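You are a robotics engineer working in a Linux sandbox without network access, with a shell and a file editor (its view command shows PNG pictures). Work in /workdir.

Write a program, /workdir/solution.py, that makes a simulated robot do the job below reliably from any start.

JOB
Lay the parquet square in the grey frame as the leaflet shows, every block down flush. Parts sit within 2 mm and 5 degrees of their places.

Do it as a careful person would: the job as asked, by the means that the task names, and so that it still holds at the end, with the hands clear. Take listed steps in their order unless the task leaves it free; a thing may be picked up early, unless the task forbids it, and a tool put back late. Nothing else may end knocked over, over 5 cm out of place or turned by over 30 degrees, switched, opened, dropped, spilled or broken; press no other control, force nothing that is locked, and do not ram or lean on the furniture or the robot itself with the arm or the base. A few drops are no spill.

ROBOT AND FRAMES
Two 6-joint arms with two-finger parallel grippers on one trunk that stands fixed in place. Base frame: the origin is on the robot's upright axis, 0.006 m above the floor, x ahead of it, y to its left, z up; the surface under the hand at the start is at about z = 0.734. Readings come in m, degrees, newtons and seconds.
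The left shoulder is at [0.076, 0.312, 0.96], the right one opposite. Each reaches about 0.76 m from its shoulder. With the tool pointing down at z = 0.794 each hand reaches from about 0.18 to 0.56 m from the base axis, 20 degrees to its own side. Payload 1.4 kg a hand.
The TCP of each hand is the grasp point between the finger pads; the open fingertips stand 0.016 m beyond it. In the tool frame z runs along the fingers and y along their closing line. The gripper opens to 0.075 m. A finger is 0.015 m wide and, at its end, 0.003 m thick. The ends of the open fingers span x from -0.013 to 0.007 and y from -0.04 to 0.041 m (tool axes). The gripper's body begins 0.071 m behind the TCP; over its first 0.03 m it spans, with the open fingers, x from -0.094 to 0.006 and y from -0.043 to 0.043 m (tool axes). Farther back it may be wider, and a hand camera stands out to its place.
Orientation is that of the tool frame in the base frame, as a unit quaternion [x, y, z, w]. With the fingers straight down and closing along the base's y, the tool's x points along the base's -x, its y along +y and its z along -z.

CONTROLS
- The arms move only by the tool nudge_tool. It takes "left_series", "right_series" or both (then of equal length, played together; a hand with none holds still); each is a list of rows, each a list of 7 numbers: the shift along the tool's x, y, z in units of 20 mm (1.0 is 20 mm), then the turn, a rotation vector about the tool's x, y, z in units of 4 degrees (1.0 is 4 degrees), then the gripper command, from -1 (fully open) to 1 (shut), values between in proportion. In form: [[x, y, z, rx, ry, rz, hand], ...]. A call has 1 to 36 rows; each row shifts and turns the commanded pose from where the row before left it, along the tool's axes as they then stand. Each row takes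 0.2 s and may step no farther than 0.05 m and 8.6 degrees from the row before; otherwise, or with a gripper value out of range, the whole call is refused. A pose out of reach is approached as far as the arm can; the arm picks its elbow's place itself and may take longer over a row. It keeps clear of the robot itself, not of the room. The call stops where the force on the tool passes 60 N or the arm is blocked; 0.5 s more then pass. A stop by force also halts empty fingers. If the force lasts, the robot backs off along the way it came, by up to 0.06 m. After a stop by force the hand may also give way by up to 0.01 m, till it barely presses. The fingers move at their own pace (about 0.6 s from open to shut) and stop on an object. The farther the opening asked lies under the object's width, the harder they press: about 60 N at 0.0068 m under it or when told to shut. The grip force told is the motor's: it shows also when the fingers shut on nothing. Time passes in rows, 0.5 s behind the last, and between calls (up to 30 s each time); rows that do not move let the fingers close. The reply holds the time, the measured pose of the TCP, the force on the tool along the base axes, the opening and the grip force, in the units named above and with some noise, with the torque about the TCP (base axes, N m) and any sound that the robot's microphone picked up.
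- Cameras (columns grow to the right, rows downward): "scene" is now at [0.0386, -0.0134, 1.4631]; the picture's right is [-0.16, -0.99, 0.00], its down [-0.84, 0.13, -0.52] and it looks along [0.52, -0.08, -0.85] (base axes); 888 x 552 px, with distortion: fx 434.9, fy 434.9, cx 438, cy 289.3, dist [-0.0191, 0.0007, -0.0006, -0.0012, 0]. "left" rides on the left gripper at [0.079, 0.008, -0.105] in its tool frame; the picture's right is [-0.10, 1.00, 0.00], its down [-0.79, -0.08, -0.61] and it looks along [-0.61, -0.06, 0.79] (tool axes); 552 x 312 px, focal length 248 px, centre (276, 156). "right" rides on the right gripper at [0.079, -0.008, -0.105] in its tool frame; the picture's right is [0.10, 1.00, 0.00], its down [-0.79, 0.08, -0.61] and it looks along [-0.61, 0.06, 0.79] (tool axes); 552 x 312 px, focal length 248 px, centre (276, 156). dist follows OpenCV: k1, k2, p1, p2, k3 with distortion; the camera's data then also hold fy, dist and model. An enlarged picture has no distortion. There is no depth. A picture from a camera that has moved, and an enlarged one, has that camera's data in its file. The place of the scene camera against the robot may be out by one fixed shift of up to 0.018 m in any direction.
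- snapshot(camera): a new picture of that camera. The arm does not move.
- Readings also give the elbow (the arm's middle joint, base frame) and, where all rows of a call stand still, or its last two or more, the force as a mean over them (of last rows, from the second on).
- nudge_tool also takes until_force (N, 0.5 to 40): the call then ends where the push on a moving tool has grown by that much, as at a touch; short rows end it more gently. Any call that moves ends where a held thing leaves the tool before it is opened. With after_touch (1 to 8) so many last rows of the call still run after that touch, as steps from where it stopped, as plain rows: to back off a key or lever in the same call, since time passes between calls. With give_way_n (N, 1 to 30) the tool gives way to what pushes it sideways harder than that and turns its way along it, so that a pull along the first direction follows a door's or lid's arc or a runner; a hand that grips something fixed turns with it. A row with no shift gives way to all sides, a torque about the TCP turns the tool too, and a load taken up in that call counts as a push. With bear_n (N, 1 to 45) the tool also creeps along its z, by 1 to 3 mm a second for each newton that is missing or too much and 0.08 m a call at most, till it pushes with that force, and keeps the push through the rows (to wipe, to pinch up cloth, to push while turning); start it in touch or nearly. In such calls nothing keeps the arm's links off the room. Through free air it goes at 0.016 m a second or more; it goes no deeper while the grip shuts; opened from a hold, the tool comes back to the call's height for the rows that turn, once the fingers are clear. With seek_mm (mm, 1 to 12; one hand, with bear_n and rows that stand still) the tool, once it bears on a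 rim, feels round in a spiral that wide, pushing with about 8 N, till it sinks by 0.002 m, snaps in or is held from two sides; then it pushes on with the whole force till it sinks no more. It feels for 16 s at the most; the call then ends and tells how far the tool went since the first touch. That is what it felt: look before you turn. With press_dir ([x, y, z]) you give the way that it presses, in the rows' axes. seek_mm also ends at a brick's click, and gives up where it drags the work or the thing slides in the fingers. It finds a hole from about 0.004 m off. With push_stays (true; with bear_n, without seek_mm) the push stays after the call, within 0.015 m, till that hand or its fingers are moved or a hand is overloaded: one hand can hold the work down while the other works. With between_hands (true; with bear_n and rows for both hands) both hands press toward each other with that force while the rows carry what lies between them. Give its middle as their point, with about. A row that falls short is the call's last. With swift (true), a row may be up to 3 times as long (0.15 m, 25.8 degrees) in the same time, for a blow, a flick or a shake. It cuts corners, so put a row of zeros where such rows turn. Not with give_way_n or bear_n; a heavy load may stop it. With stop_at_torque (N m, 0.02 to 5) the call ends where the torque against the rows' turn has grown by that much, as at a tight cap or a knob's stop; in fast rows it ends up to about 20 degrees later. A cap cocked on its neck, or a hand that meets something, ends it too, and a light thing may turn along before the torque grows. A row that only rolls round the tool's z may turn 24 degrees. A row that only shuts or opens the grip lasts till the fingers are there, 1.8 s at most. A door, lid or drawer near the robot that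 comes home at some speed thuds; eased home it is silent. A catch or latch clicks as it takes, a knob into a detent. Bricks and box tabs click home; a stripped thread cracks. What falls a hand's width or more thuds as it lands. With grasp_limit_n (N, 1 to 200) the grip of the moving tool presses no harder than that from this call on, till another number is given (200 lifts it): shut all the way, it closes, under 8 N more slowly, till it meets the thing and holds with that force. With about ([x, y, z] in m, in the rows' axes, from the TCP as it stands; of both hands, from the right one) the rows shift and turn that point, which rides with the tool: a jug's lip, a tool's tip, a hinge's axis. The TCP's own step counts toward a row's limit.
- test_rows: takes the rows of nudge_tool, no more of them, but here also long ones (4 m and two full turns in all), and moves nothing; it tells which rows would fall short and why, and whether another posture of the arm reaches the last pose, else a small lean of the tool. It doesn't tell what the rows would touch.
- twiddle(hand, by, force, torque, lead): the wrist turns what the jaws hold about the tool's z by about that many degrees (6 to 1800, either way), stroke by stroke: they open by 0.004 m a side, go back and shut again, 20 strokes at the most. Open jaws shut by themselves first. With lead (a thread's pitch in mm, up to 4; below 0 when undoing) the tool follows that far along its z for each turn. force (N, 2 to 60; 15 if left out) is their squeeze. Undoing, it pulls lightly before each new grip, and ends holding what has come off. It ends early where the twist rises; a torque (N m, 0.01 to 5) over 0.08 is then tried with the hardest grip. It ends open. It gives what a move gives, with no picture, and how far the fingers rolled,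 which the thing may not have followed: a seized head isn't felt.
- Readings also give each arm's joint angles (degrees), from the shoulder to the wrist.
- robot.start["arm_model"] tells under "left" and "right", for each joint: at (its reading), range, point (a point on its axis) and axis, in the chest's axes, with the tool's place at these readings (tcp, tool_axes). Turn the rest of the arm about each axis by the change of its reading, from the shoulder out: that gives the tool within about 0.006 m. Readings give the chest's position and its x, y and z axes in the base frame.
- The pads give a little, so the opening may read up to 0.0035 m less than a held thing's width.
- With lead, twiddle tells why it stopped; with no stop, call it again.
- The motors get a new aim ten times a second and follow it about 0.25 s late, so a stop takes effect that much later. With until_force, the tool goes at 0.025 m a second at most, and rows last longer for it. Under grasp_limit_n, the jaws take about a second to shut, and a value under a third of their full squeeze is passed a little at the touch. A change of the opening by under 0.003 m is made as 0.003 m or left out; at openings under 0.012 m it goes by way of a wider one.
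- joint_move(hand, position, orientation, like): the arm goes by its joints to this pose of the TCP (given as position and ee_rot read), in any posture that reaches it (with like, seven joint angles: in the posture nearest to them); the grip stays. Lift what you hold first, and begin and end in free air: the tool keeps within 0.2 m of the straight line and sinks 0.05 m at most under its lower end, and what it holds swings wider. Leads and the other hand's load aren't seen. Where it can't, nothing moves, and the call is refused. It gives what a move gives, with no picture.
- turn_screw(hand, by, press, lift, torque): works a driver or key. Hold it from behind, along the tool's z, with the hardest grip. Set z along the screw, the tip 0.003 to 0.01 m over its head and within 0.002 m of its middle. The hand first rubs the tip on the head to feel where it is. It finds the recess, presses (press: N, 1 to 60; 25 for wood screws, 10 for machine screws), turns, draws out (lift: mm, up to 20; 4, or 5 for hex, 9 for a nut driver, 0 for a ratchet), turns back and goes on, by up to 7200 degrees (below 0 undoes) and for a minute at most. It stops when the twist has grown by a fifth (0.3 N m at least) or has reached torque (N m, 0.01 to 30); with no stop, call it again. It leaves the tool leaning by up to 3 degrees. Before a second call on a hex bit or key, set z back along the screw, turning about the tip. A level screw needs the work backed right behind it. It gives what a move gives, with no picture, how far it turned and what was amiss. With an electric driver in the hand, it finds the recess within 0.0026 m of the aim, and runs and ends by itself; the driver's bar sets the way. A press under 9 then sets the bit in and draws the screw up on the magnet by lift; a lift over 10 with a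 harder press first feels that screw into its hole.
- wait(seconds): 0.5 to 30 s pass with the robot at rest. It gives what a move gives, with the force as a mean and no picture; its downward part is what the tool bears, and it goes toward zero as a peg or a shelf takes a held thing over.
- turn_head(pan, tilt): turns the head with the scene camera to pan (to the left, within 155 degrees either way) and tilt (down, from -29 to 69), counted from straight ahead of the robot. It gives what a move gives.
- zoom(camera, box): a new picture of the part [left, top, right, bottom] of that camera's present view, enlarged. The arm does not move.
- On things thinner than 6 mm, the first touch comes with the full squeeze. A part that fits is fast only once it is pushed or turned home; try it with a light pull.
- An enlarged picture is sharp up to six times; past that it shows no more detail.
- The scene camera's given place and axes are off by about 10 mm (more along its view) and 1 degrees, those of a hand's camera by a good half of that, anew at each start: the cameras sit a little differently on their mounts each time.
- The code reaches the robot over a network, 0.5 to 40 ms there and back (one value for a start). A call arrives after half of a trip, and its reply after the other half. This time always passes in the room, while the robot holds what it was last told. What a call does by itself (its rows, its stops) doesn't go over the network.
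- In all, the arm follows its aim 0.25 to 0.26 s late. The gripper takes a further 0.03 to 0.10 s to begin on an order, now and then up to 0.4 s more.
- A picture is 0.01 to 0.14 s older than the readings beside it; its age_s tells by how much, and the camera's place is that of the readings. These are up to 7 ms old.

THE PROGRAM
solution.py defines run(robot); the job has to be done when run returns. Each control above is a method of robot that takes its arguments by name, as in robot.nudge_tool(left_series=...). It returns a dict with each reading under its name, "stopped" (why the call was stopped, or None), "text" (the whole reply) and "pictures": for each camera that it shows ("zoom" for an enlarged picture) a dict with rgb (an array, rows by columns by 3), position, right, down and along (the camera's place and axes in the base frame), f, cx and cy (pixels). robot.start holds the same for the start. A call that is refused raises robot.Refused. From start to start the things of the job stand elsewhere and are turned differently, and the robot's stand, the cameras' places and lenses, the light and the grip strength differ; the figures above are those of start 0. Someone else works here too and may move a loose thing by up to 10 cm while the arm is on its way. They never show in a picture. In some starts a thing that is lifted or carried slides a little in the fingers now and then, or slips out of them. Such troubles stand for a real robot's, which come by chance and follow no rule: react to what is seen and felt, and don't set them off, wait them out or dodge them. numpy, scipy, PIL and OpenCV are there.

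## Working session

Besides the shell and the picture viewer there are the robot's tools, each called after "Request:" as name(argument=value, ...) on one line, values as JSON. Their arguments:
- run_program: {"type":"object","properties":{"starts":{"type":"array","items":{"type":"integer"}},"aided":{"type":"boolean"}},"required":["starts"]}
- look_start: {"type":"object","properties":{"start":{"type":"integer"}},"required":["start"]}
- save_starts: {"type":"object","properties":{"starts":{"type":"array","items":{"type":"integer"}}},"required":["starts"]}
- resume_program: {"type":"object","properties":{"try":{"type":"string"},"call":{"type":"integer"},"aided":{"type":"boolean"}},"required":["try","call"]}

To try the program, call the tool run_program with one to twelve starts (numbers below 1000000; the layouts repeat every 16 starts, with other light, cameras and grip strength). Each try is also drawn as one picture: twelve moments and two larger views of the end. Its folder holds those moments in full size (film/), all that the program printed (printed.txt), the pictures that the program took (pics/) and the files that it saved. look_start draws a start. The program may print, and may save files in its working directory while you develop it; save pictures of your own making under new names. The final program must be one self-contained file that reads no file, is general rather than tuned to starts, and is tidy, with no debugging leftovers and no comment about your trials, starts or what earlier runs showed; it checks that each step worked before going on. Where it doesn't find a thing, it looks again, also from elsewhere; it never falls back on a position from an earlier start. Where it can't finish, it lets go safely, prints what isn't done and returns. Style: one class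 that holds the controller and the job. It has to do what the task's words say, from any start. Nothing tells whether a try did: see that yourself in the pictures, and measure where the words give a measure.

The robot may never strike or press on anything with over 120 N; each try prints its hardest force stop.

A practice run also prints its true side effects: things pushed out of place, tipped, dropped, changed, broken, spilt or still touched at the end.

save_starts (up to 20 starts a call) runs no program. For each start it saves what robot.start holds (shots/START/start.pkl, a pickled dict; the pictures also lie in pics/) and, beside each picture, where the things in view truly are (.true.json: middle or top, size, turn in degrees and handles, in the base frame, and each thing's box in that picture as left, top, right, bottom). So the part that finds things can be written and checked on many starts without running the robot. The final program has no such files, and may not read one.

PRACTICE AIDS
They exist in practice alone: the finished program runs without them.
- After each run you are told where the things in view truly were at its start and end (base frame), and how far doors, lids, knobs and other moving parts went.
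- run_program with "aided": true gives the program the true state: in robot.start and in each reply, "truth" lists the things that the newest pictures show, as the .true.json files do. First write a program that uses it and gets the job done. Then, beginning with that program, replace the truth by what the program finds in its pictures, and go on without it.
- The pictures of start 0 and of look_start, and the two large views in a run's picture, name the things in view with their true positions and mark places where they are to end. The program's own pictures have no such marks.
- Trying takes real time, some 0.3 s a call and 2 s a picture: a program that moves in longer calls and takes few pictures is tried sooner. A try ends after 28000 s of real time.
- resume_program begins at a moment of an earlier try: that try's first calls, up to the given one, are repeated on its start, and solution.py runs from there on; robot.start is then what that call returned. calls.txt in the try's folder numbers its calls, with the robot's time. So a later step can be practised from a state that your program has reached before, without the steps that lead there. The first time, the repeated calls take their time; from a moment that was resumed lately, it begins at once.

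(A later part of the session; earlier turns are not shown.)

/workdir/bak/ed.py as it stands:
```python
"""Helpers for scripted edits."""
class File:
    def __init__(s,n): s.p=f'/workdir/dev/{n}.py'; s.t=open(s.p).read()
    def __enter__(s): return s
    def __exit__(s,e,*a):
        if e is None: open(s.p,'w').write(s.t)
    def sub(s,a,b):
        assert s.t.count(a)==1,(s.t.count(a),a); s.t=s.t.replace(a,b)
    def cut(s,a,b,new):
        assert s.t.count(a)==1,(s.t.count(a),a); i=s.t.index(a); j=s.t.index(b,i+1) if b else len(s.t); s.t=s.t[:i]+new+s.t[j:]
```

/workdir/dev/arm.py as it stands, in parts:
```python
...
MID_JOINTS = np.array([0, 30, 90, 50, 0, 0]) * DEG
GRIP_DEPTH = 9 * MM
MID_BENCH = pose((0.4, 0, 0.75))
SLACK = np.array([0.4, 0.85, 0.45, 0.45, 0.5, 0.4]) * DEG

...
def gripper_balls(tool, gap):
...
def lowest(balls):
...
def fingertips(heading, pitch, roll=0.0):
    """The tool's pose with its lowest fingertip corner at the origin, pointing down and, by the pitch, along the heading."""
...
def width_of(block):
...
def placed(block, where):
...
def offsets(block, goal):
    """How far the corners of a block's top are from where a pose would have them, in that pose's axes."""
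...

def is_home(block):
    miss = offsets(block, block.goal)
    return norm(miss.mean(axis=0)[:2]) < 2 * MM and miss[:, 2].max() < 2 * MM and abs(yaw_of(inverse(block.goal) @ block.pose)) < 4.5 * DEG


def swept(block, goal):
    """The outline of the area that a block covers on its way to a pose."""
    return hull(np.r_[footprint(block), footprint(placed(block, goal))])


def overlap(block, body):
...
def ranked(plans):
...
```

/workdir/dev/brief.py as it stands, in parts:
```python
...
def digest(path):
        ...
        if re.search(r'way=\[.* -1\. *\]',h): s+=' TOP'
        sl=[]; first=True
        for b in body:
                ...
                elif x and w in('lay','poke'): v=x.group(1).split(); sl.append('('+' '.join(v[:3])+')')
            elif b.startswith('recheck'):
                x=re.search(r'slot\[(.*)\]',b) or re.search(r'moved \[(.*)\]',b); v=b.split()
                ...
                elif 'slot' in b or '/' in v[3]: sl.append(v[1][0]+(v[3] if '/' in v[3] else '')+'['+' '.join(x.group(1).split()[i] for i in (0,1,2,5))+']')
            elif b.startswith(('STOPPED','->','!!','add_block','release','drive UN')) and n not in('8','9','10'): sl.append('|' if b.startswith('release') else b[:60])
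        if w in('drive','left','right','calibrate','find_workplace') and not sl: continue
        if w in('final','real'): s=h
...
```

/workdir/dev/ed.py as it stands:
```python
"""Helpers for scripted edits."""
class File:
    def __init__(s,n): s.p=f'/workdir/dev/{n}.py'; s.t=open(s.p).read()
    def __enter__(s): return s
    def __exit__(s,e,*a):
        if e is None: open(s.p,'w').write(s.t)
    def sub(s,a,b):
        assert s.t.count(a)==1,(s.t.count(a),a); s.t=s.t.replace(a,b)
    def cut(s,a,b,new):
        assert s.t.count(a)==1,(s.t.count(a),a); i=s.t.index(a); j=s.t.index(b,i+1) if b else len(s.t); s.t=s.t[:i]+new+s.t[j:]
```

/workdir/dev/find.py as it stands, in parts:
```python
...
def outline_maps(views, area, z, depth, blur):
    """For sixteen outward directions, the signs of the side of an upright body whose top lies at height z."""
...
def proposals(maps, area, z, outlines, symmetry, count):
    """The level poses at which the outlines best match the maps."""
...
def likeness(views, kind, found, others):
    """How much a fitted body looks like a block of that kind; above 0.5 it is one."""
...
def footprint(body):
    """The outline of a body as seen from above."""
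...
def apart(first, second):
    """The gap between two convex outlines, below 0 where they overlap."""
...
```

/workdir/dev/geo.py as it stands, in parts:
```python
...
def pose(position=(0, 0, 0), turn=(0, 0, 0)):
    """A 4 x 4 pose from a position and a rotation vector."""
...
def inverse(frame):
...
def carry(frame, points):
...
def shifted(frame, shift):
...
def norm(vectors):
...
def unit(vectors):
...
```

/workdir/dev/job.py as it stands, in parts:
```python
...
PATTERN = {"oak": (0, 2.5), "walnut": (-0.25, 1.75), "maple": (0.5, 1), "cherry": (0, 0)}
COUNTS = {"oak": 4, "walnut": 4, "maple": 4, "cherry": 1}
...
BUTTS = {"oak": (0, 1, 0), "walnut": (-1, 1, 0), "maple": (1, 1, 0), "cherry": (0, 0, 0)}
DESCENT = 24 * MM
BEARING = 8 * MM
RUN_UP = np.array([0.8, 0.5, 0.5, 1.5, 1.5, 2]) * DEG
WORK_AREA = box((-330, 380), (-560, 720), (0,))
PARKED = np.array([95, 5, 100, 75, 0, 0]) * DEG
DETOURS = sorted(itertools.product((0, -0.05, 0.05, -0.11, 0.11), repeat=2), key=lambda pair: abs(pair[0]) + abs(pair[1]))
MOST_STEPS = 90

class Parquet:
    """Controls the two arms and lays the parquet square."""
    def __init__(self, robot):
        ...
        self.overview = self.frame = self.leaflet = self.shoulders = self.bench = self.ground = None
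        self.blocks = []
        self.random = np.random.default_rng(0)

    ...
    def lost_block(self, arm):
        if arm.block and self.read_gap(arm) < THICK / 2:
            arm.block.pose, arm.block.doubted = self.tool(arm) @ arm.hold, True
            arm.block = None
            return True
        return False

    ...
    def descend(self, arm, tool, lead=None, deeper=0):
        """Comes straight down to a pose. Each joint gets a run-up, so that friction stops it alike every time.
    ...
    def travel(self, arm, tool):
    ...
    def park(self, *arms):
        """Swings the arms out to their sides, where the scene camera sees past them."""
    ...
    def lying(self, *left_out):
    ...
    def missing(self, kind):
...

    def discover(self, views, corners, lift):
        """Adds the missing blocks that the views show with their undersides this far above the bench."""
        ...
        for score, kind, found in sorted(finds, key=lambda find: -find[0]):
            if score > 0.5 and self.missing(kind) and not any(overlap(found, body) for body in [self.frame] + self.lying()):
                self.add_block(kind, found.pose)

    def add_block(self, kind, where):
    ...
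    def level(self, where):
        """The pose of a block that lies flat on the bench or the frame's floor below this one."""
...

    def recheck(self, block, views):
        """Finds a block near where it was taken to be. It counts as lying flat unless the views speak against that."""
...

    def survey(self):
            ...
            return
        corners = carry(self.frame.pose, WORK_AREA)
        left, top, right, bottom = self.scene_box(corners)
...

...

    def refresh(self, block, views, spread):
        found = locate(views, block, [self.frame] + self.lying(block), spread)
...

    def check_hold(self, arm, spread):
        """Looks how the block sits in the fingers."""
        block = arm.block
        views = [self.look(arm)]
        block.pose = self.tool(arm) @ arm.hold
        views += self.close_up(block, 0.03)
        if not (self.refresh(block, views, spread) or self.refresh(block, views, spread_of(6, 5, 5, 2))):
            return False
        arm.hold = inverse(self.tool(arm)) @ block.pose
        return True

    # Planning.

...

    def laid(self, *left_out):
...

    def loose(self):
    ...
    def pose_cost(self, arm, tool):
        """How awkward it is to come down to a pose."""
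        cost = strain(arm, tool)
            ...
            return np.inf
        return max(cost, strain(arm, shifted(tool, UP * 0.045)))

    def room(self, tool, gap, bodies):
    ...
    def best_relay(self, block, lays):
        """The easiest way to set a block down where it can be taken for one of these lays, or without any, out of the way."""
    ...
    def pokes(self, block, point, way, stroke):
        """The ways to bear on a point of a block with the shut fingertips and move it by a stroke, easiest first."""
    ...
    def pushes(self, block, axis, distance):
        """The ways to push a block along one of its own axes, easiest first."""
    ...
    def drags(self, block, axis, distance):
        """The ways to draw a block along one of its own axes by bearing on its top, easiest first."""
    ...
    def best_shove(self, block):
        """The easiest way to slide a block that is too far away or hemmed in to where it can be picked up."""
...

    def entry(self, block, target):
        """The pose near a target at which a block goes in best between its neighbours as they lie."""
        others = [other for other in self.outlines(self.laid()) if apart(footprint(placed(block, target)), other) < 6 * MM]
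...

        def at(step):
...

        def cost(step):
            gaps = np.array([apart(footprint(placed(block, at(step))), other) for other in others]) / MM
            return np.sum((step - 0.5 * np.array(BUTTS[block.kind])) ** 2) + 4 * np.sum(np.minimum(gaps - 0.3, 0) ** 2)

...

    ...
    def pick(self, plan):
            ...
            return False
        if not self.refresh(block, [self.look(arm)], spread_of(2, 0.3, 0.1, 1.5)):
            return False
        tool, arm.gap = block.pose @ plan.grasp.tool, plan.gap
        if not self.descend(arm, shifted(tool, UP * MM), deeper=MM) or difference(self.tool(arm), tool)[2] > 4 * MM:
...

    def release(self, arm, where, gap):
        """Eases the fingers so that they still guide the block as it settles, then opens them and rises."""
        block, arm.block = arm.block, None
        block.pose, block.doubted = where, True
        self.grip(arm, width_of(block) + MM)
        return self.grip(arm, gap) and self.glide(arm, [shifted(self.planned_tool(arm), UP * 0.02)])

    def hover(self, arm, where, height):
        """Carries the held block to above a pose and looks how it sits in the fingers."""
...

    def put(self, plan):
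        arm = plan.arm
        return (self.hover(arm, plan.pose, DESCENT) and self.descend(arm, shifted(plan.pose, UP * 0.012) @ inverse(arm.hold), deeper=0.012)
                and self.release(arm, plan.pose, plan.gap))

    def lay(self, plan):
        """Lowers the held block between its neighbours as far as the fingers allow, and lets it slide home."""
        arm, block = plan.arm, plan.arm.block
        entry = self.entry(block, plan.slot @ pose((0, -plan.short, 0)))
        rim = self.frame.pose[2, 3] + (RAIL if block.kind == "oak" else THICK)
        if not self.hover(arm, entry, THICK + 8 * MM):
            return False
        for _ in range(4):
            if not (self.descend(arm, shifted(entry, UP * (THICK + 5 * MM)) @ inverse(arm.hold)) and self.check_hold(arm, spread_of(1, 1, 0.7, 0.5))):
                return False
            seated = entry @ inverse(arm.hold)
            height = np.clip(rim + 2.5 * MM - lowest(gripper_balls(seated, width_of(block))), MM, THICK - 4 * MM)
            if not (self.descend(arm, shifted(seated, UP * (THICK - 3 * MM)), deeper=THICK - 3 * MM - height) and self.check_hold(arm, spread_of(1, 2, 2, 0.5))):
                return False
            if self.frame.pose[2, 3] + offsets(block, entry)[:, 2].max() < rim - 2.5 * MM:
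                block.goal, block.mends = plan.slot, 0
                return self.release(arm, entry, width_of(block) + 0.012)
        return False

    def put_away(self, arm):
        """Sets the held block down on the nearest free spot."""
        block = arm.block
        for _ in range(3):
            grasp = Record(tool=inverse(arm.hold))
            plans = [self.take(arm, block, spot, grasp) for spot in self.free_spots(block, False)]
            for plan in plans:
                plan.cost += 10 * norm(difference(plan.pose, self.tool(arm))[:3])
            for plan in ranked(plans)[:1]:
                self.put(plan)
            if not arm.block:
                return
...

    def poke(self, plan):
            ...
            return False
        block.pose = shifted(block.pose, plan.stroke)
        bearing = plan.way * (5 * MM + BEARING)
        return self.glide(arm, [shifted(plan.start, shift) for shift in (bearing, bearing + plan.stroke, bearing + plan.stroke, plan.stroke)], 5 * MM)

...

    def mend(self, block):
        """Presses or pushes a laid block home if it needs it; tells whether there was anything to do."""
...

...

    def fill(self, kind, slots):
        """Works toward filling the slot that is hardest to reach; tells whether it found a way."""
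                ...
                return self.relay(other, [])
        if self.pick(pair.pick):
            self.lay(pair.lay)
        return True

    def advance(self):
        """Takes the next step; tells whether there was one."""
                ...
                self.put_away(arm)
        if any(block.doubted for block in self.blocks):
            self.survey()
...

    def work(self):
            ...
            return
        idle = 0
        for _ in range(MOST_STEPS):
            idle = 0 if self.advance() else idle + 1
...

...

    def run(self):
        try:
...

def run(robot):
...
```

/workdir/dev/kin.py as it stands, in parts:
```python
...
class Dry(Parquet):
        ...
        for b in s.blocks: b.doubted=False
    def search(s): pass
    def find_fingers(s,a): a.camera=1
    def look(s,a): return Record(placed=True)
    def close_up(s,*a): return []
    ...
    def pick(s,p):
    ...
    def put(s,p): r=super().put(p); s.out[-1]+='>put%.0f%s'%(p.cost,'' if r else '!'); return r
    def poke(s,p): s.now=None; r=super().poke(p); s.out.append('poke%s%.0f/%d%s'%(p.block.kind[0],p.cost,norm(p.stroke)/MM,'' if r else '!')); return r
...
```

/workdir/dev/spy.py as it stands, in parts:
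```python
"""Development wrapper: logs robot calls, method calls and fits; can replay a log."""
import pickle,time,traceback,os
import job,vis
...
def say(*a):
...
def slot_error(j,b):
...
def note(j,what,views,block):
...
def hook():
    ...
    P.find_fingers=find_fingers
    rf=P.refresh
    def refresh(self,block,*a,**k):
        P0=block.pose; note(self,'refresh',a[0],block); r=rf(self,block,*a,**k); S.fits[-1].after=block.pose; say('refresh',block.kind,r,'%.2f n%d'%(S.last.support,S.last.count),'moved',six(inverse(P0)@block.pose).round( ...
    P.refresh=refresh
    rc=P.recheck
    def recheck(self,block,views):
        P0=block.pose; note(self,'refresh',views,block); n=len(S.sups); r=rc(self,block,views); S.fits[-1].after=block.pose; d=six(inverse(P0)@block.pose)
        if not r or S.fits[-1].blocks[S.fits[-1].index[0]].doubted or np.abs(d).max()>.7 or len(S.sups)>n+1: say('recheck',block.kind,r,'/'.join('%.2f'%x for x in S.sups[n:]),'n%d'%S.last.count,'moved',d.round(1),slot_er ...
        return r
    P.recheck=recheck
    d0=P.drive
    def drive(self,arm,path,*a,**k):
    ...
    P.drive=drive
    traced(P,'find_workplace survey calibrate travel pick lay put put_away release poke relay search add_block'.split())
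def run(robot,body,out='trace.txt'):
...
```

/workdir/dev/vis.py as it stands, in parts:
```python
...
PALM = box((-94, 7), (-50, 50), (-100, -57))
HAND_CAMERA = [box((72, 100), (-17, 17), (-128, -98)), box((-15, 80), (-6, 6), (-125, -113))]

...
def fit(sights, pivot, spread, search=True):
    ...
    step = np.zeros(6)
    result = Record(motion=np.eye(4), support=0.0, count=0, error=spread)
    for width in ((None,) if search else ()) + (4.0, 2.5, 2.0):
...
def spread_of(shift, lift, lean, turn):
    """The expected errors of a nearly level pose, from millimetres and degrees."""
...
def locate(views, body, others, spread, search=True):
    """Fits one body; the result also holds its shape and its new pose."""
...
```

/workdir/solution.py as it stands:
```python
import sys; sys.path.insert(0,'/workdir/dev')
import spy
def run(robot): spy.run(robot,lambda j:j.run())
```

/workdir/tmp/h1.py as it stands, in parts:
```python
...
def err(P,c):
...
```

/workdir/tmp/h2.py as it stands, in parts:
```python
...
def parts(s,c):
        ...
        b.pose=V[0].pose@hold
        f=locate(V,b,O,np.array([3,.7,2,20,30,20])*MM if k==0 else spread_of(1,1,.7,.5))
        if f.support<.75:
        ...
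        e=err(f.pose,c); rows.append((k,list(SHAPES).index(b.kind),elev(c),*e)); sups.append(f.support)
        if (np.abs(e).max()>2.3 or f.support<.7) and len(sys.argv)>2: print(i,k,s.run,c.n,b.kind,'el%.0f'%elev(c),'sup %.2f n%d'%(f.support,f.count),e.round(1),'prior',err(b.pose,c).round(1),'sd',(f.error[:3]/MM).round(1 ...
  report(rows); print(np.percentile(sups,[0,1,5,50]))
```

View /workdir/tmp/z.png

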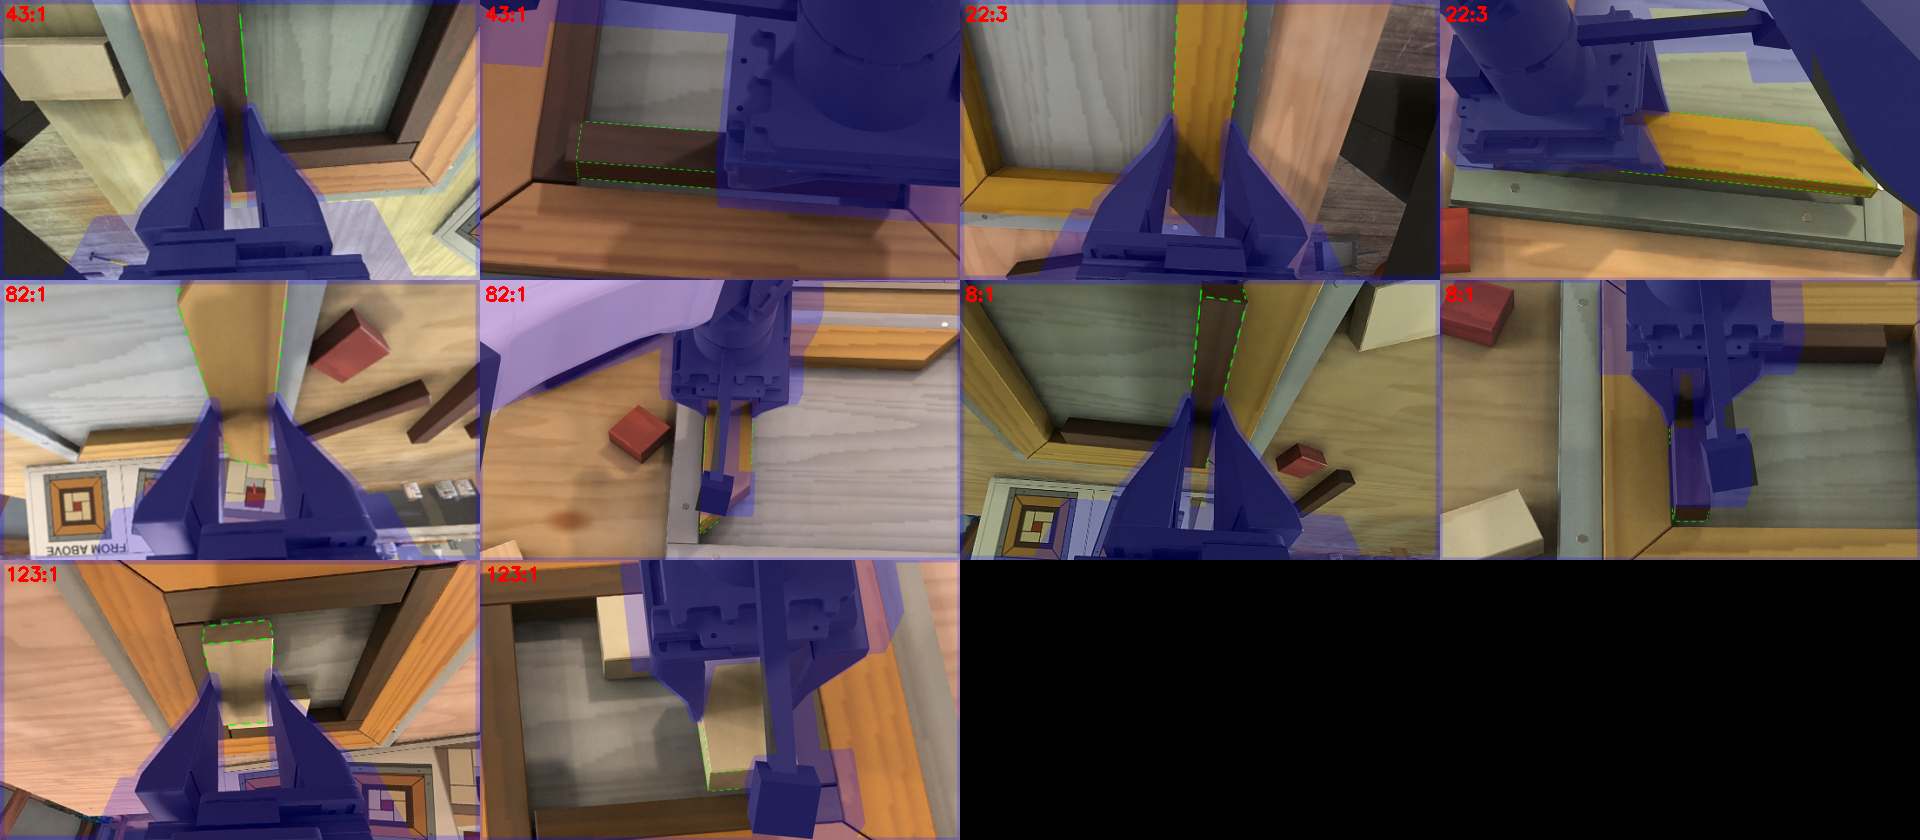

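```bash
cd /workdir; sed -i 's/box((72, 100), (-17, 17), (-128, -98))/box((74, 102), (-15, 15), (-128, -100))/' dev/vis.py; sed -i "s/,len(f.pairs))/,len(getattr(f,'pairs',[])))/" tmp/h2.py; python3 tmp/h2.py chain v > tmp/o_1 & sed 's/np.array(\[3,.7,2,20,30,20\])/np.array([2,.7,1.2,20,30,20])/' tmp/h2.py > tmp/h2b.py; python3 tmp/h2b.py anchor > tmp/o_2; wait; cat tmp/o_1; head -9 tmp/o_2
```

```text
6 0 6_start1 204 walnut el19 sup 0.67 n10 [ 0.6 -1.  -0.2] prior [ 1.4 -0.1 -0.5] sd [0.4 0.4 1.2] tilt 0 0.3 2
6 2 6_start1 210 walnut el20 sup 0.00 n0 [0.1 1.9 0.3] prior [0.1 1.9 0.3] sd [1. 1. 1.] tilt 0 0.1 0
7 0 6_start1 229 walnut el20 sup 0.88 n15 [ 3.5 -0.5  1.1] prior [-0.3 -0.3 -0.1] sd [0.4 0.4 1.1] tilt 1 2.2 2
50 4 _start10 91 oak el40 sup 0.99 n73 [0.7 0.2 2.8] prior [-0.   0.2  2.5] sd [0.1 0.1 0.2] tilt 1 0.6 2
91 2 8_start6 72 oak el51 sup 0.97 n61 [-0.3 -0.3 -2.7] prior [-0.3 -0.2 -2.4] sd [0.2 0.1 0.5] tilt 2 0.2 2
91 5 8_start6 81 oak el52 sup 0.92 n65 [-1.  -0.3 -2.9] prior [-1.1 -0.3 -2.7] sd [0.2 0.1 0.4] tilt 3 2.3 2
91 6 8_start6 84 oak el52 sup 0.91 n49 [-0.9 -0.3 -2.4] prior [-1.2 -0.2 -2.1] sd [0.2 0.1 0.4] tilt 3 1.3 2
95 3 8_start6 172 walnut el20 sup 0.85 n35 [1.1 0.3 2.5] prior [-1.3  0.7  1.4] sd [0.2 0.3 0.5] tilt 1 0.2 2
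110 0 8_start7 177 walnut el40 sup 0.93 n54 [-1.4  0.6 -2.7] prior [ 0.5 -0.  -0.5] sd [0.4 0.2 0.9] tilt 1 1.0 2
110 1 8_start7 180 walnut el40 sup 0.93 n55 [-1.9  0.6 -3.1] prior [-1.8  0.6 -2.6] sd [0.4 0.1 0.7] tilt 1 0.9 2
121 0 8_start8 256 walnut el52 sup 0.98 n48 [-0.5  0.4 -3.1] prior [-0.1 -0.1 -0.5] sd [0.1 0.2 0.5] tilt 1 3.3 2
121 1 8_start8 259 walnut el52 sup 0.98 n43 [-0.1  0.3 -2.7] prior [-0.2  0.5 -2.3] sd [0.2 0.2 0.4] tilt 0 3.7 2
121 2 8_start8 262 walnut el52 sup 0.94 n32 [ 0.1  0.4 -3.2] prior [-0.5  0.5 -3. ] sd [0.3 0.2 0.7] tilt 1 3.4 2
check0   127 mean [ 0.02 -0.03  0.13] sd [0.63 0.44 0.68] max [3.52 1.72 3.08]
check1   112 mean [ 0.02 -0.04  0.05] sd [0.5  0.41 0.73] max [1.91 1.47 3.13]
check2   111 mean [ 0.02 -0.08  0.06] sd [0.5  0.5  0.81] max [1.69 1.85 3.2 ]
check3    26 mean [ 0.07 -0.1   0.09] sd [0.54 0.5  0.85] max [1.21 1.55 2.5 ]
check4    55 mean [ 0.09 -0.06  0.19] sd [0.57 0.38 0.95] max [1.41 0.97 2.88]
oak      154 mean [ 0.04 -0.11  0.2 ] sd [0.49 0.42 0.83] max [1.53 1.05 2.88]
walnut   138 mean [-0.11 -0.01 -0.06] sd [0.67 0.44 0.91] max [3.52 1.85 3.2 ]
maple    109 mean [ 0.22 -0.02  0.22] sd [0.43 0.4  0.48] max [1.47 1.47 1.76]
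cherry    30 mean [-0.04 -0.1  -0.14] sd [0.45 0.68 0.41] max [1.21 1.72 1.17]
elev<25   69 mean [-0.01 -0.    0.12] sd [0.71 0.56 0.65] max [3.52 1.85 2.5 ]
elev<35   87 mean [ 0.19 -0.02  0.13] sd [0.43 0.37 0.62] max [1.41 0.97 1.57]
elev<60  213 mean [ 0.01 -0.08  0.04] sd [0.54 0.43 0.91] max [1.91 1.71 3.2 ]
elev<91   62 mean [-0.09 -0.06  0.2 ] sd [0.49 0.44 0.57] max [1.23 1.03 1.7 ]
[0.   0.75 0.83 0.98]
check0   127 mean [-0.06 -0.04  0.14] sd [0.71 0.43 0.6 ] max [5.48 1.72 2.73]
check1   112 mean [-0.02 -0.04  0.05] sd [0.81 0.39 0.68] max [6.38 1.25 2.56]
check2   111 mean [-0.   -0.09  0.1 ] sd [0.86 0.46 0.75] max [6.12 1.33 2.53]
check3    26 mean [-0.15 -0.02  0.16] sd [1.24 0.41 0.76] max [5.75 0.93 2.03]
check4    55 mean [-0.47 -0.04  0.19] sd [1.82 0.38 0.82] max [6.73 0.97 2.83]
oak      154 mean [ 0.04 -0.1   0.28] sd [0.52 0.42 0.76] max [1.62 1.06 2.83]
walnut   138 mean [-0.5  -0.04 -0.09] sd [1.59 0.37 0.78] max [6.73 1.06 2.73]
maple    109 mean [ 0.2  -0.01  0.21] sd [0.43 0.41 0.47] max [1.49 1.31 1.91]
cherry    30 mean [-0.   -0.01 -0.15] sd [0.4  0.58 0.38] max [1.1  1.72 1.17]
```

```bash
cd /workdir; cat > tmp/h6.py <<'EOF'
import sys; sys.path.insert(0,'/workdir/tmp')
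from h2 import *
rnd=np.random.default_rng(1); E=[]
for i,s in enumerate(H):
    c=s.checks[0]; V,b,O=parts(s,c); P=b.pose; row=[]
    for slide in (0,-5,5):
        b.pose=P@pose((slide*MM,0,0))
        f=locate(V,b,O,np.array([3,.7,1.5,15,30,15])*MM)
        if f.support<.8:
            g=locate(V,b,O,np.array([6,.7,4,20,90,20])*MM)
            if g.support>f.support+.1: f=g
        row.append(err(f.pose,c))
    E.append(row)
E=np.abs(np.array(E)); print('along>2',(E[:,:,0]>2).sum(0),'z>2.2',(E[:,:,2]>2.2).sum(0),np.sqrt((E**2).mean(0)).ravel(),np.nonzero((E[:,:,0]>2).any(1))[0])
EOF
python3 tmp/h6.py & sleep 3; cd dev && python3 - <<'EOF'
from ed import File
with File('vis') as f:
    f.sub('''    guesses = random.normal(size=(2500, 6)) * 1.2
''','''    some = slice(None, None, 1 + len(slopes) // 160)
    weights = [np.bincount(bits.edge)[bits.edge[some]] ** -0.5 for bits in bit_sets]
    guesses = random.normal(size=(2500, 6)) * 1.2
''')
    f.sub('''        for view, bits in zip(views, bit_sets):
            some = slice(None, None, 1 + len(slopes) // 160)
''','''        for view, bits, weight in zip(views, bit_sets, weights):
''')
    f.sub('score = score + maps[direction[:, None], row, column].mean(axis=0) * len(bits.edge) / len(slopes)','score = score + weight @ maps[direction[:, None], row, column] / sum(map(sum, weights))')
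EOF
cd ..; python3 tmp/h6.py; wait
```

```text
along>2 [3 4 2] z>2.2 [1 0 1] [0.89 0.43 0.65 1.22 0.42 0.61 1.02 0.41 0.63] [ 6  7 28 43 67 83]
along>2 [0 4 3] z>2.2 [0 1 1] [0.55 0.42 0.61 1.22 0.42 0.62 1.07 0.44 0.64] [ 6  7 28 43 67 83]
```

```bash
cd /workdir/dev && python3 - <<'EOF'
from ed import File
with File('vis') as f:
    f.sub('result = Record(motion=np.eye(4), support=0.0, count=0, error=spread)','result = Record(motion=np.eye(4), support=0.0, count=0, error=spread, borne=np.zeros(0))')
with File('arm') as f:
    f.cut('def is_home','def swept','''def is_seated(block):
    """Whether a block is down in its slot. The frame has so little play that all are in their places once all are seated."""
    miss = offsets(block, block.goal)
    return np.abs(miss[:, :2]).max() < 3.5 * MM and miss[:, 2].max() < PROUD


''')
    f.sub('GRIP_DEPTH = 9 * MM\n','GRIP_DEPTH = 9 * MM\nPROUD = 2.2 * MM\n')
with File('job') as f:
    f.sub('''        self.blocks = []
''','''        self.blocks, self.strays = [], []
        self.setbacks = 0
''')
    f.sub('''            arm.block.pose, arm.block.doubted = self.tool(arm) @ arm.hold, True
            arm.block = None
''','''            block, arm.block = arm.block, None
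            block.pose = self.level(self.tool(arm) @ arm.hold)
            self.mislay(block)
''')
    f.sub('''    def discover(self''','''    def mislay(self, block):
        """Takes a block that isn't where it was thought to be off the map."""
        self.blocks = [other for other in self.blocks if other is not block]
        self.strays.append(block)

    def is_vacant(self, body):
        return not any(overlap(body, other) for other in [self.frame] + self.lying())

    def discover(self''')
    f.sub('''self.missing(kind) and not any(overlap(found, body) for body in [self.frame] + self.lying()):''','''self.missing(kind) and self.is_vacant(found):''')
    f.cut('    def recheck','        corners = carry(self.frame.pose, WORK_AREA)','''    def refresh(self, block, views, *spreads):
        """Fits a block near where it was taken to be; within a later, wider spread only if that fits clearly better."""
        guess, best = placed(block, block.pose), 0.65
        block.doubted = True
        for rank, spread in enumerate(spreads):
            if best < 0.84:
                found = locate(views, guess, [self.frame] + self.lying(block), spread)
                score = (found.count + 2) / (len(found.borne) + 2.5) - 0.08 * rank
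                if score > best:
                    block.pose, block.doubted, best = found.pose, False, score
        return not block.doubted

    def side_views(self, where, arms, distance):
        """Views of a place from one hand's camera, across the scene camera's line of sight: one, or none if that fails."""
        point = np.r_[where[:2], self.bench + 0.03]
        plans = []
        for arm, heading, pitch in itertools.product(arms, range(-90, 91, 30), (-20, 0, 25)):
            tool = shifted(fingertips(heading * DEG, pitch * DEG), point) @ pose((0.02, 0, -distance))
            alike = unit(point - carry(tool, arm.camera[:3, 3])) @ unit(point - self.overview.pose[:3, 3])
            plans.append(Record(arm=arm, tool=tool, cost=self.pose_cost(arm, tool) + 5 * alike))
        for plan in ranked(plans)[:1]:
            plan.arm.gap = FULL_GAP
            if self.travel(plan.arm, plan.tool):
                return [self.look(plan.arm)]
        return []

    def trace(self, stray):
        """Looks from two sides for a block near where it was last known. It may lie aslant or on top of something."""
        views = self.close_up(stray, 0.06) + self.side_views(stray.pose[:3, 3], self.arms, 0.09)
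        area = stray.pose[:2, 3] + np.array([[-0.07], [0.07]]) - stray.shape.outline[0, 0] * np.array([[1], [-1]])
        known = [self.frame] + self.lying()
        finds = [placed(stray, guess) for view in views for z in self.bench + THICK + np.array([2, 11, 20, 29]) * MM
                 for guess in proposals(outline_maps([view], area, z, THICK, 4), area, z, [stray.shape.outline], SYMMETRY[stray.kind], 8)]
        for count, spread in ((16, spread_of(4, 4, 10, 4)), (6, spread_of(4, 4, 10, 4)), (1, spread_of(2, 2, 3, 2))):
            finds = filter(self.is_vacant, [locate(views, guess, known, spread) for guess in finds])
            finds = sorted(finds, key=lambda found: -found.support - likeness(views, stray.kind, found, known))[:count]
        for found in finds:
            if likeness(views, stray.kind, found, known) > 0.5:
                flat = locate(views, placed(stray, self.level(found.pose)), known, spread_of(2, 0.1, 0.05, 1.5))
                self.add_block(stray.kind, flat.pose if offsets(found, flat.pose)[:, 2].max() < 3 * MM else found.pose)

    def sweep(self):
        """Searches the bench for missing blocks with the hands' cameras."""
        for point in carry(self.frame.pose, box((-260, 60), (-400, -100, 220, 520), (0,))):
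            if any(map(self.missing, PATTERN)):
                for view in self.side_views(point, self.arms, 0.15):
                    self.discover([view], point + box((-260, 260), (-260, 260), (0,)), 0)

    def check_flush(self):
        """Measures how high the laid blocks stand, from the scene camera and both hands."""
        self.park(*self.arms)
        views = self.close_up(self.frame, 0.005)
        for arm in self.arms:
            views += self.side_views(self.frame.pose[:3, 3], [arm], 0.06)
        for block in self.laid():
            self.refresh(block, views, spread_of(0.7, 1.5, 1.5, 0.3))

    def survey(self):
        """Checks the blocks that are in the frame or in doubt, and searches the bench for those that are missing."""
        self.park(*self.arms)
        inside = self.close_up(self.frame, 0.005)
        for block in sorted(self.lying(), key=lambda block: not block.doubted):
            if block.doubted or block.goal is not None:
                views = self.close_up(block, 0.04) if block.goal is None else inside
                if not self.refresh(block, views, spread_of(2.5 if block.doubted else 1, 0.1, 0.05, 1), spread_of(7, 0.1, 0.05, 6)):
                    self.mislay(block)
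        while self.strays:
            self.trace(self.strays.pop())
            self.park(*self.arms)
        if not any(map(self.missing, PATTERN)):
            return
''')
    f.cut('    def refresh(self, block, views, spread)','    # Planning','''    def check_hold(self, arm, spread):
        """Looks how the block sits in the fingers."""
        block = arm.block
        views = [self.look(arm)]
        block.pose = self.tool(arm) @ arm.hold
        self.refresh(block, views + self.close_up(block, 0.03), spread, SLIP * (2, 1, 2.5, 1.5, 3, 1.5))
        arm.hold = inverse(self.tool(arm)) @ block.pose
        return not block.doubted

''')
    f.sub('''BEARING = 8 * MM
''','''BEARING = 8 * MM
SLIP = np.array([3 * MM, 0.7 * MM, 1.5 * MM, DEG, 1.7 * DEG, DEG])
''')
    f.sub('''        """How awkward it is to come down to a pose."""''','''        """How awkward it is to come down to a pose. After setbacks, chance has a say, so that other ways get tried."""''')
    f.sub('''shifted(tool, UP * 0.045)))
''','''shifted(tool, UP * 0.045))) + min(self.setbacks, 4) * self.random.random()
''')
    f.sub('def entry(self, block, target):','def entry(self, block, target, play):')
    f.sub('''        """The pose near a target at which a block goes in best between its neighbours as they lie."""''','''        """The pose near a target at which a block has most nearly this play all round, with its neighbours as they lie."""''')
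    f.sub('''            gaps = np.array([apart(footprint(placed(block, at(step))), other) for other in others]) / MM
            return np.sum((step - 0.5 * np.array(BUTTS[block.kind])) ** 2) + 4 * np.sum(np.minimum(gaps - 0.3, 0) ** 2)''',
'''            spare = np.array([apart(footprint(placed(block, at(step))), other) - play for other in others]) / MM
            return np.sum((step - 0.5 * np.array(BUTTS[block.kind])) ** 2) + 4 * np.sum(np.minimum(spare, 0) ** 2)''')
    f.sub('''spread_of(2, 0.3, 0.1, 1.5)):
            return False''','''spread_of(2, 0.3, 0.1, 1.5)):
            self.mislay(block)
            return False''')
    f.cut('    def hover','    def put_away','''    def put(self, plan):
        """Sets the held block down on a free spot."""
        arm = plan.arm
        if not self.travel(arm, shifted(plan.pose, UP * DESCENT) @ inverse(arm.hold)):
            return False
        self.check_hold(arm, SLIP)
        return self.descend(arm, shifted(plan.pose, UP * 0.012) @ inverse(arm.hold), deeper=0.012) and self.release(arm, plan.pose, plan.gap)

    def lay(self, plan):
        """Lowers the held block between its neighbours as far as the fingers allow, and lets it slide home.

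        While it catches on their edges, it is tried again with more play and a firmer push.
        """
        arm, block = plan.arm, plan.arm.block
        target = plan.slot @ pose((0, -plan.short, 0))
        rim = RAIL if block.kind == "oak" else THICK
        if not (self.travel(arm, shifted(target, UP * (THICK + 8 * MM)) @ inverse(arm.hold)) and self.check_hold(arm, SLIP)):
            return False
        for play, along, push in np.multiply(ATTEMPTS, MM):
            entry = self.entry(block, target, play)
            if not (self.descend(arm, shifted(entry, UP * (THICK + 5 * MM)) @ inverse(arm.hold)) and self.check_hold(arm, 0.7 * SLIP)):
                return False
            seated = entry @ pose((along, 0, 0)) @ inverse(arm.hold)
            spare = lowest(gripper_balls(seated, width_of(block))) - self.frame.pose[2, 3] - rim - 2.5 * MM
            depth = np.clip(THICK - 3 * MM + spare, MM, THICK - 4 * MM) + push
            if not (self.descend(arm, shifted(seated, UP * (THICK - 3 * MM)), deeper=depth) and self.check_hold(arm, spread_of(1, 2, 2, 0.5))):
                return False
            if offsets(block, entry)[:, 2].max() < rim - 2.5 * MM:
                block.goal, block.mends = plan.slot, 0
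                return self.release(arm, entry, width_of(block) + 0.012)
        for other in self.laid():
            other.mends = 0
        return False

''')
    f.sub('''MOST_STEPS = 90''','''# The tries to get a block in, in millimetres: the play sought, a shift along the block, and how much deeper to push.
ATTEMPTS = [(0.5, 0, 0.5), (0.9, 0, 3), (1.4, 0, 6), (1.8, 1.2, 6), (1.8, -1.2, 6), (2.5, 0, 9)]
MOST_STEPS = 90''')
    f.sub('''        block.pose = shifted(block.pose, plan.stroke)
''','''        block.pose = self.level(shifted(block.pose, plan.stroke))
''')
    f.cut('    def mend','    def fill','''    def tally(self, worked):
        self.setbacks = max(self.setbacks - 0.5, 0) if worked else self.setbacks + 1

    def mend(self, block):
        """Pushes or presses a laid block home, or gives it up to be laid anew; tells whether there was anything to do."""
        miss = offsets(block, block.goal)
        inward = (-miss * BUTTS[block.kind]).max(axis=0)
        plans = []
        if miss[:, 2].max() < PROUD and inward.max() > (MM if self.loose() else 2 * MM):
            axis = np.eye(3)[inward.argmax()] * BUTTS[block.kind]
            plans = self.pushes(block, axis, inward.max()) or inward.max() > 2 * MM and self.drags(block, axis, inward.max() + 2 * MM)
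        elif miss[:, 2].max() > PROUD and norm(miss[:, :2]).max() < 4 * MM:
            high = block.shape.corners[:4][miss[:, 2] >= miss[:, 2].mean()].mean(axis=0)
            plans = self.pokes(block, 0.4 * high, -UP, -UP * miss[:, 2].mean())
        if plans and block.mends < (3 if is_seated(block) else 5):
            block.mends += 1
            self.tally(self.poke(plans[0]))
        elif is_seated(block):
            return False
        else:
            block.goal = None
        return True

    def relay(self, block, lays):
        """Brings a block to a better place; tells whether it found a way."""
        plan = self.best_relay(block, lays)
        if plan.pick:
            self.tally(self.pick(plan.pick) and self.put(plan.put))
            return True
        plan = self.best_shove(block)
        if plan:
            self.tally(self.poke(plan))
        return bool(plan)

''')
    f.sub('''        if self.pick(pair.pick):
            self.lay(pair.lay)
''','''        self.tally(self.pick(pair.pick) and self.lay(pair.lay))
''')
    f.sub('if any(block.doubted for block in self.blocks):','if self.strays or any(block.doubted for block in self.blocks):')
    f.cut('        idle = 0\n','    def run(self)','''        self.sweep()
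        idle = 0
        for _ in range(MOST_STEPS):
            idle = 0 if self.advance() else idle + 1
            if idle and not self.unfinished():
                self.check_flush()
                if not self.unfinished():
                    return
            elif idle > 3:
                return
            elif idle:
                self.tally(False)
                for block in self.blocks:
                    block.doubted = True
                self.survey()
                self.sweep()

    def unfinished(self):
        counts = {kind: COUNTS[kind] - sum(block.kind == kind and is_seated(block) for block in self.laid()) for kind in PATTERN}
        return {kind: count for kind, count in counts.items() if count}

''')
with File('spy') as f:
    f.cut('    rf=P.refresh','    d0=P.drive','''    rf=P.refresh
    def refresh(self,block,views,*a):
        P0=block.pose; was=block.doubted; note(self,'refresh',views,block); n=len(S.sups); r=rf(self,block,views,*a); S.fits[-1].after=block.pose; d=six(inverse(P0)@block.pose)
        what={'survey':'recheck','check_flush':'flush'}.get(sys._getframe(1).f_code.co_name,'refresh')
        if what=='flush': say(what,block.kind,r,'%.2f'%S.last.support,'proud %.1f'%(job.offsets(block,block.goal)[:,2].max()/MM))
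        elif what!='recheck' or not r or was or np.abs(d).max()>.7 or len(S.sups)>n+1: say(what,block.kind,r,'/'.join('%.2f'%x for x in S.sups[n:]),'n%d'%S.last.count,'moved',d.round(1),slot_error(self,block))
        return r
    P.refresh=refresh
''')
    f.sub("import pickle,time,traceback,os","import pickle,time,traceback,os,sys")
    f.sub("relay search add_block","relay add_block trace sweep check_flush")
with File('brief') as f:
    f.sub("            elif b.startswith('recheck'):","            elif b.startswith('flush'): v=b.split(); sl.append(v[1][0]+v[-1]+('' if v[2]=='True' else '!'))\n            elif b.startswith('recheck'):")
    f.sub("'add_block',","'add_block','trace',")
with File('kin') as f:
    f.sub("    def search(s): pass","    def sweep(s): pass\n    def check_flush(s): pass")
EOF
cd ..; python3 dev/kin.py 0 3 & python3 dev/kin.py 1 11; wait
```

```text
3 13 {} 8s Or0>0 Or0>1 Or0>0 Or0>0 Wl0>2 Wl0>2 Wl0>9s96 pokew3/95 Wl0>put0 Wr0>0 Mr0>0 Ml1>4 Mr0>0 Ml0>put0 Mr0>0 Cl4>put0 Cr0>0
11 13 {} 20s Or0>7s120 pokeo2/119 pokeo2/25 pokeo1/25 pokeo1/25 Or0>put0 Or0>2 Or0>0 Or0>1 Wl0>9s108 pokew2/107 Wl0>2 Wl3>put0 Wr0>1 Wl0>2 Ml4>put0 Mr0>3 Ml0>4 Ml0>3 Ml0>put0 Mr0>0 Cr0>1
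```

```bash
cd /workdir; cat > tmp/sol_drop.py <<'EOF'
import sys,os,re; sys.path.insert(0,'/workdir/dev')
import spy,job,numpy as np
start=int(re.search(r'start(\d+)',os.getcwd()).group(1)); rnd=np.random.default_rng(start); DROPS=[8]
d0=job.Parquet.drive
def drive(self,arm,path):
    if arm.block and len(path)>20 and DROPS[0] and rnd.random()<.4:
        DROPS[0]-=1; k=int(rnd.uniform(.45,1)*(len(path)-10))
        if not d0(self,arm,path[:k]): return False
        spy.say('!!DROP',arm.block.kind)
        b,arm.block=arm.block,None; arm.gap=job.FULL_GAP; d0(self,arm,path[k:k+3]); arm.gap=0; arm.block=b
        return d0(self,arm,[arm.plan]*3)
    return d0(self,arm,path)
if start in DROPPING: job.Parquet.drive=drive
def run(robot): spy.run(robot,lambda j:j.run())
EOF
(echo "DROPPING=(3,6,8)"; cat tmp/sol_drop.py) > solution.py
```

```text
(no output)
```

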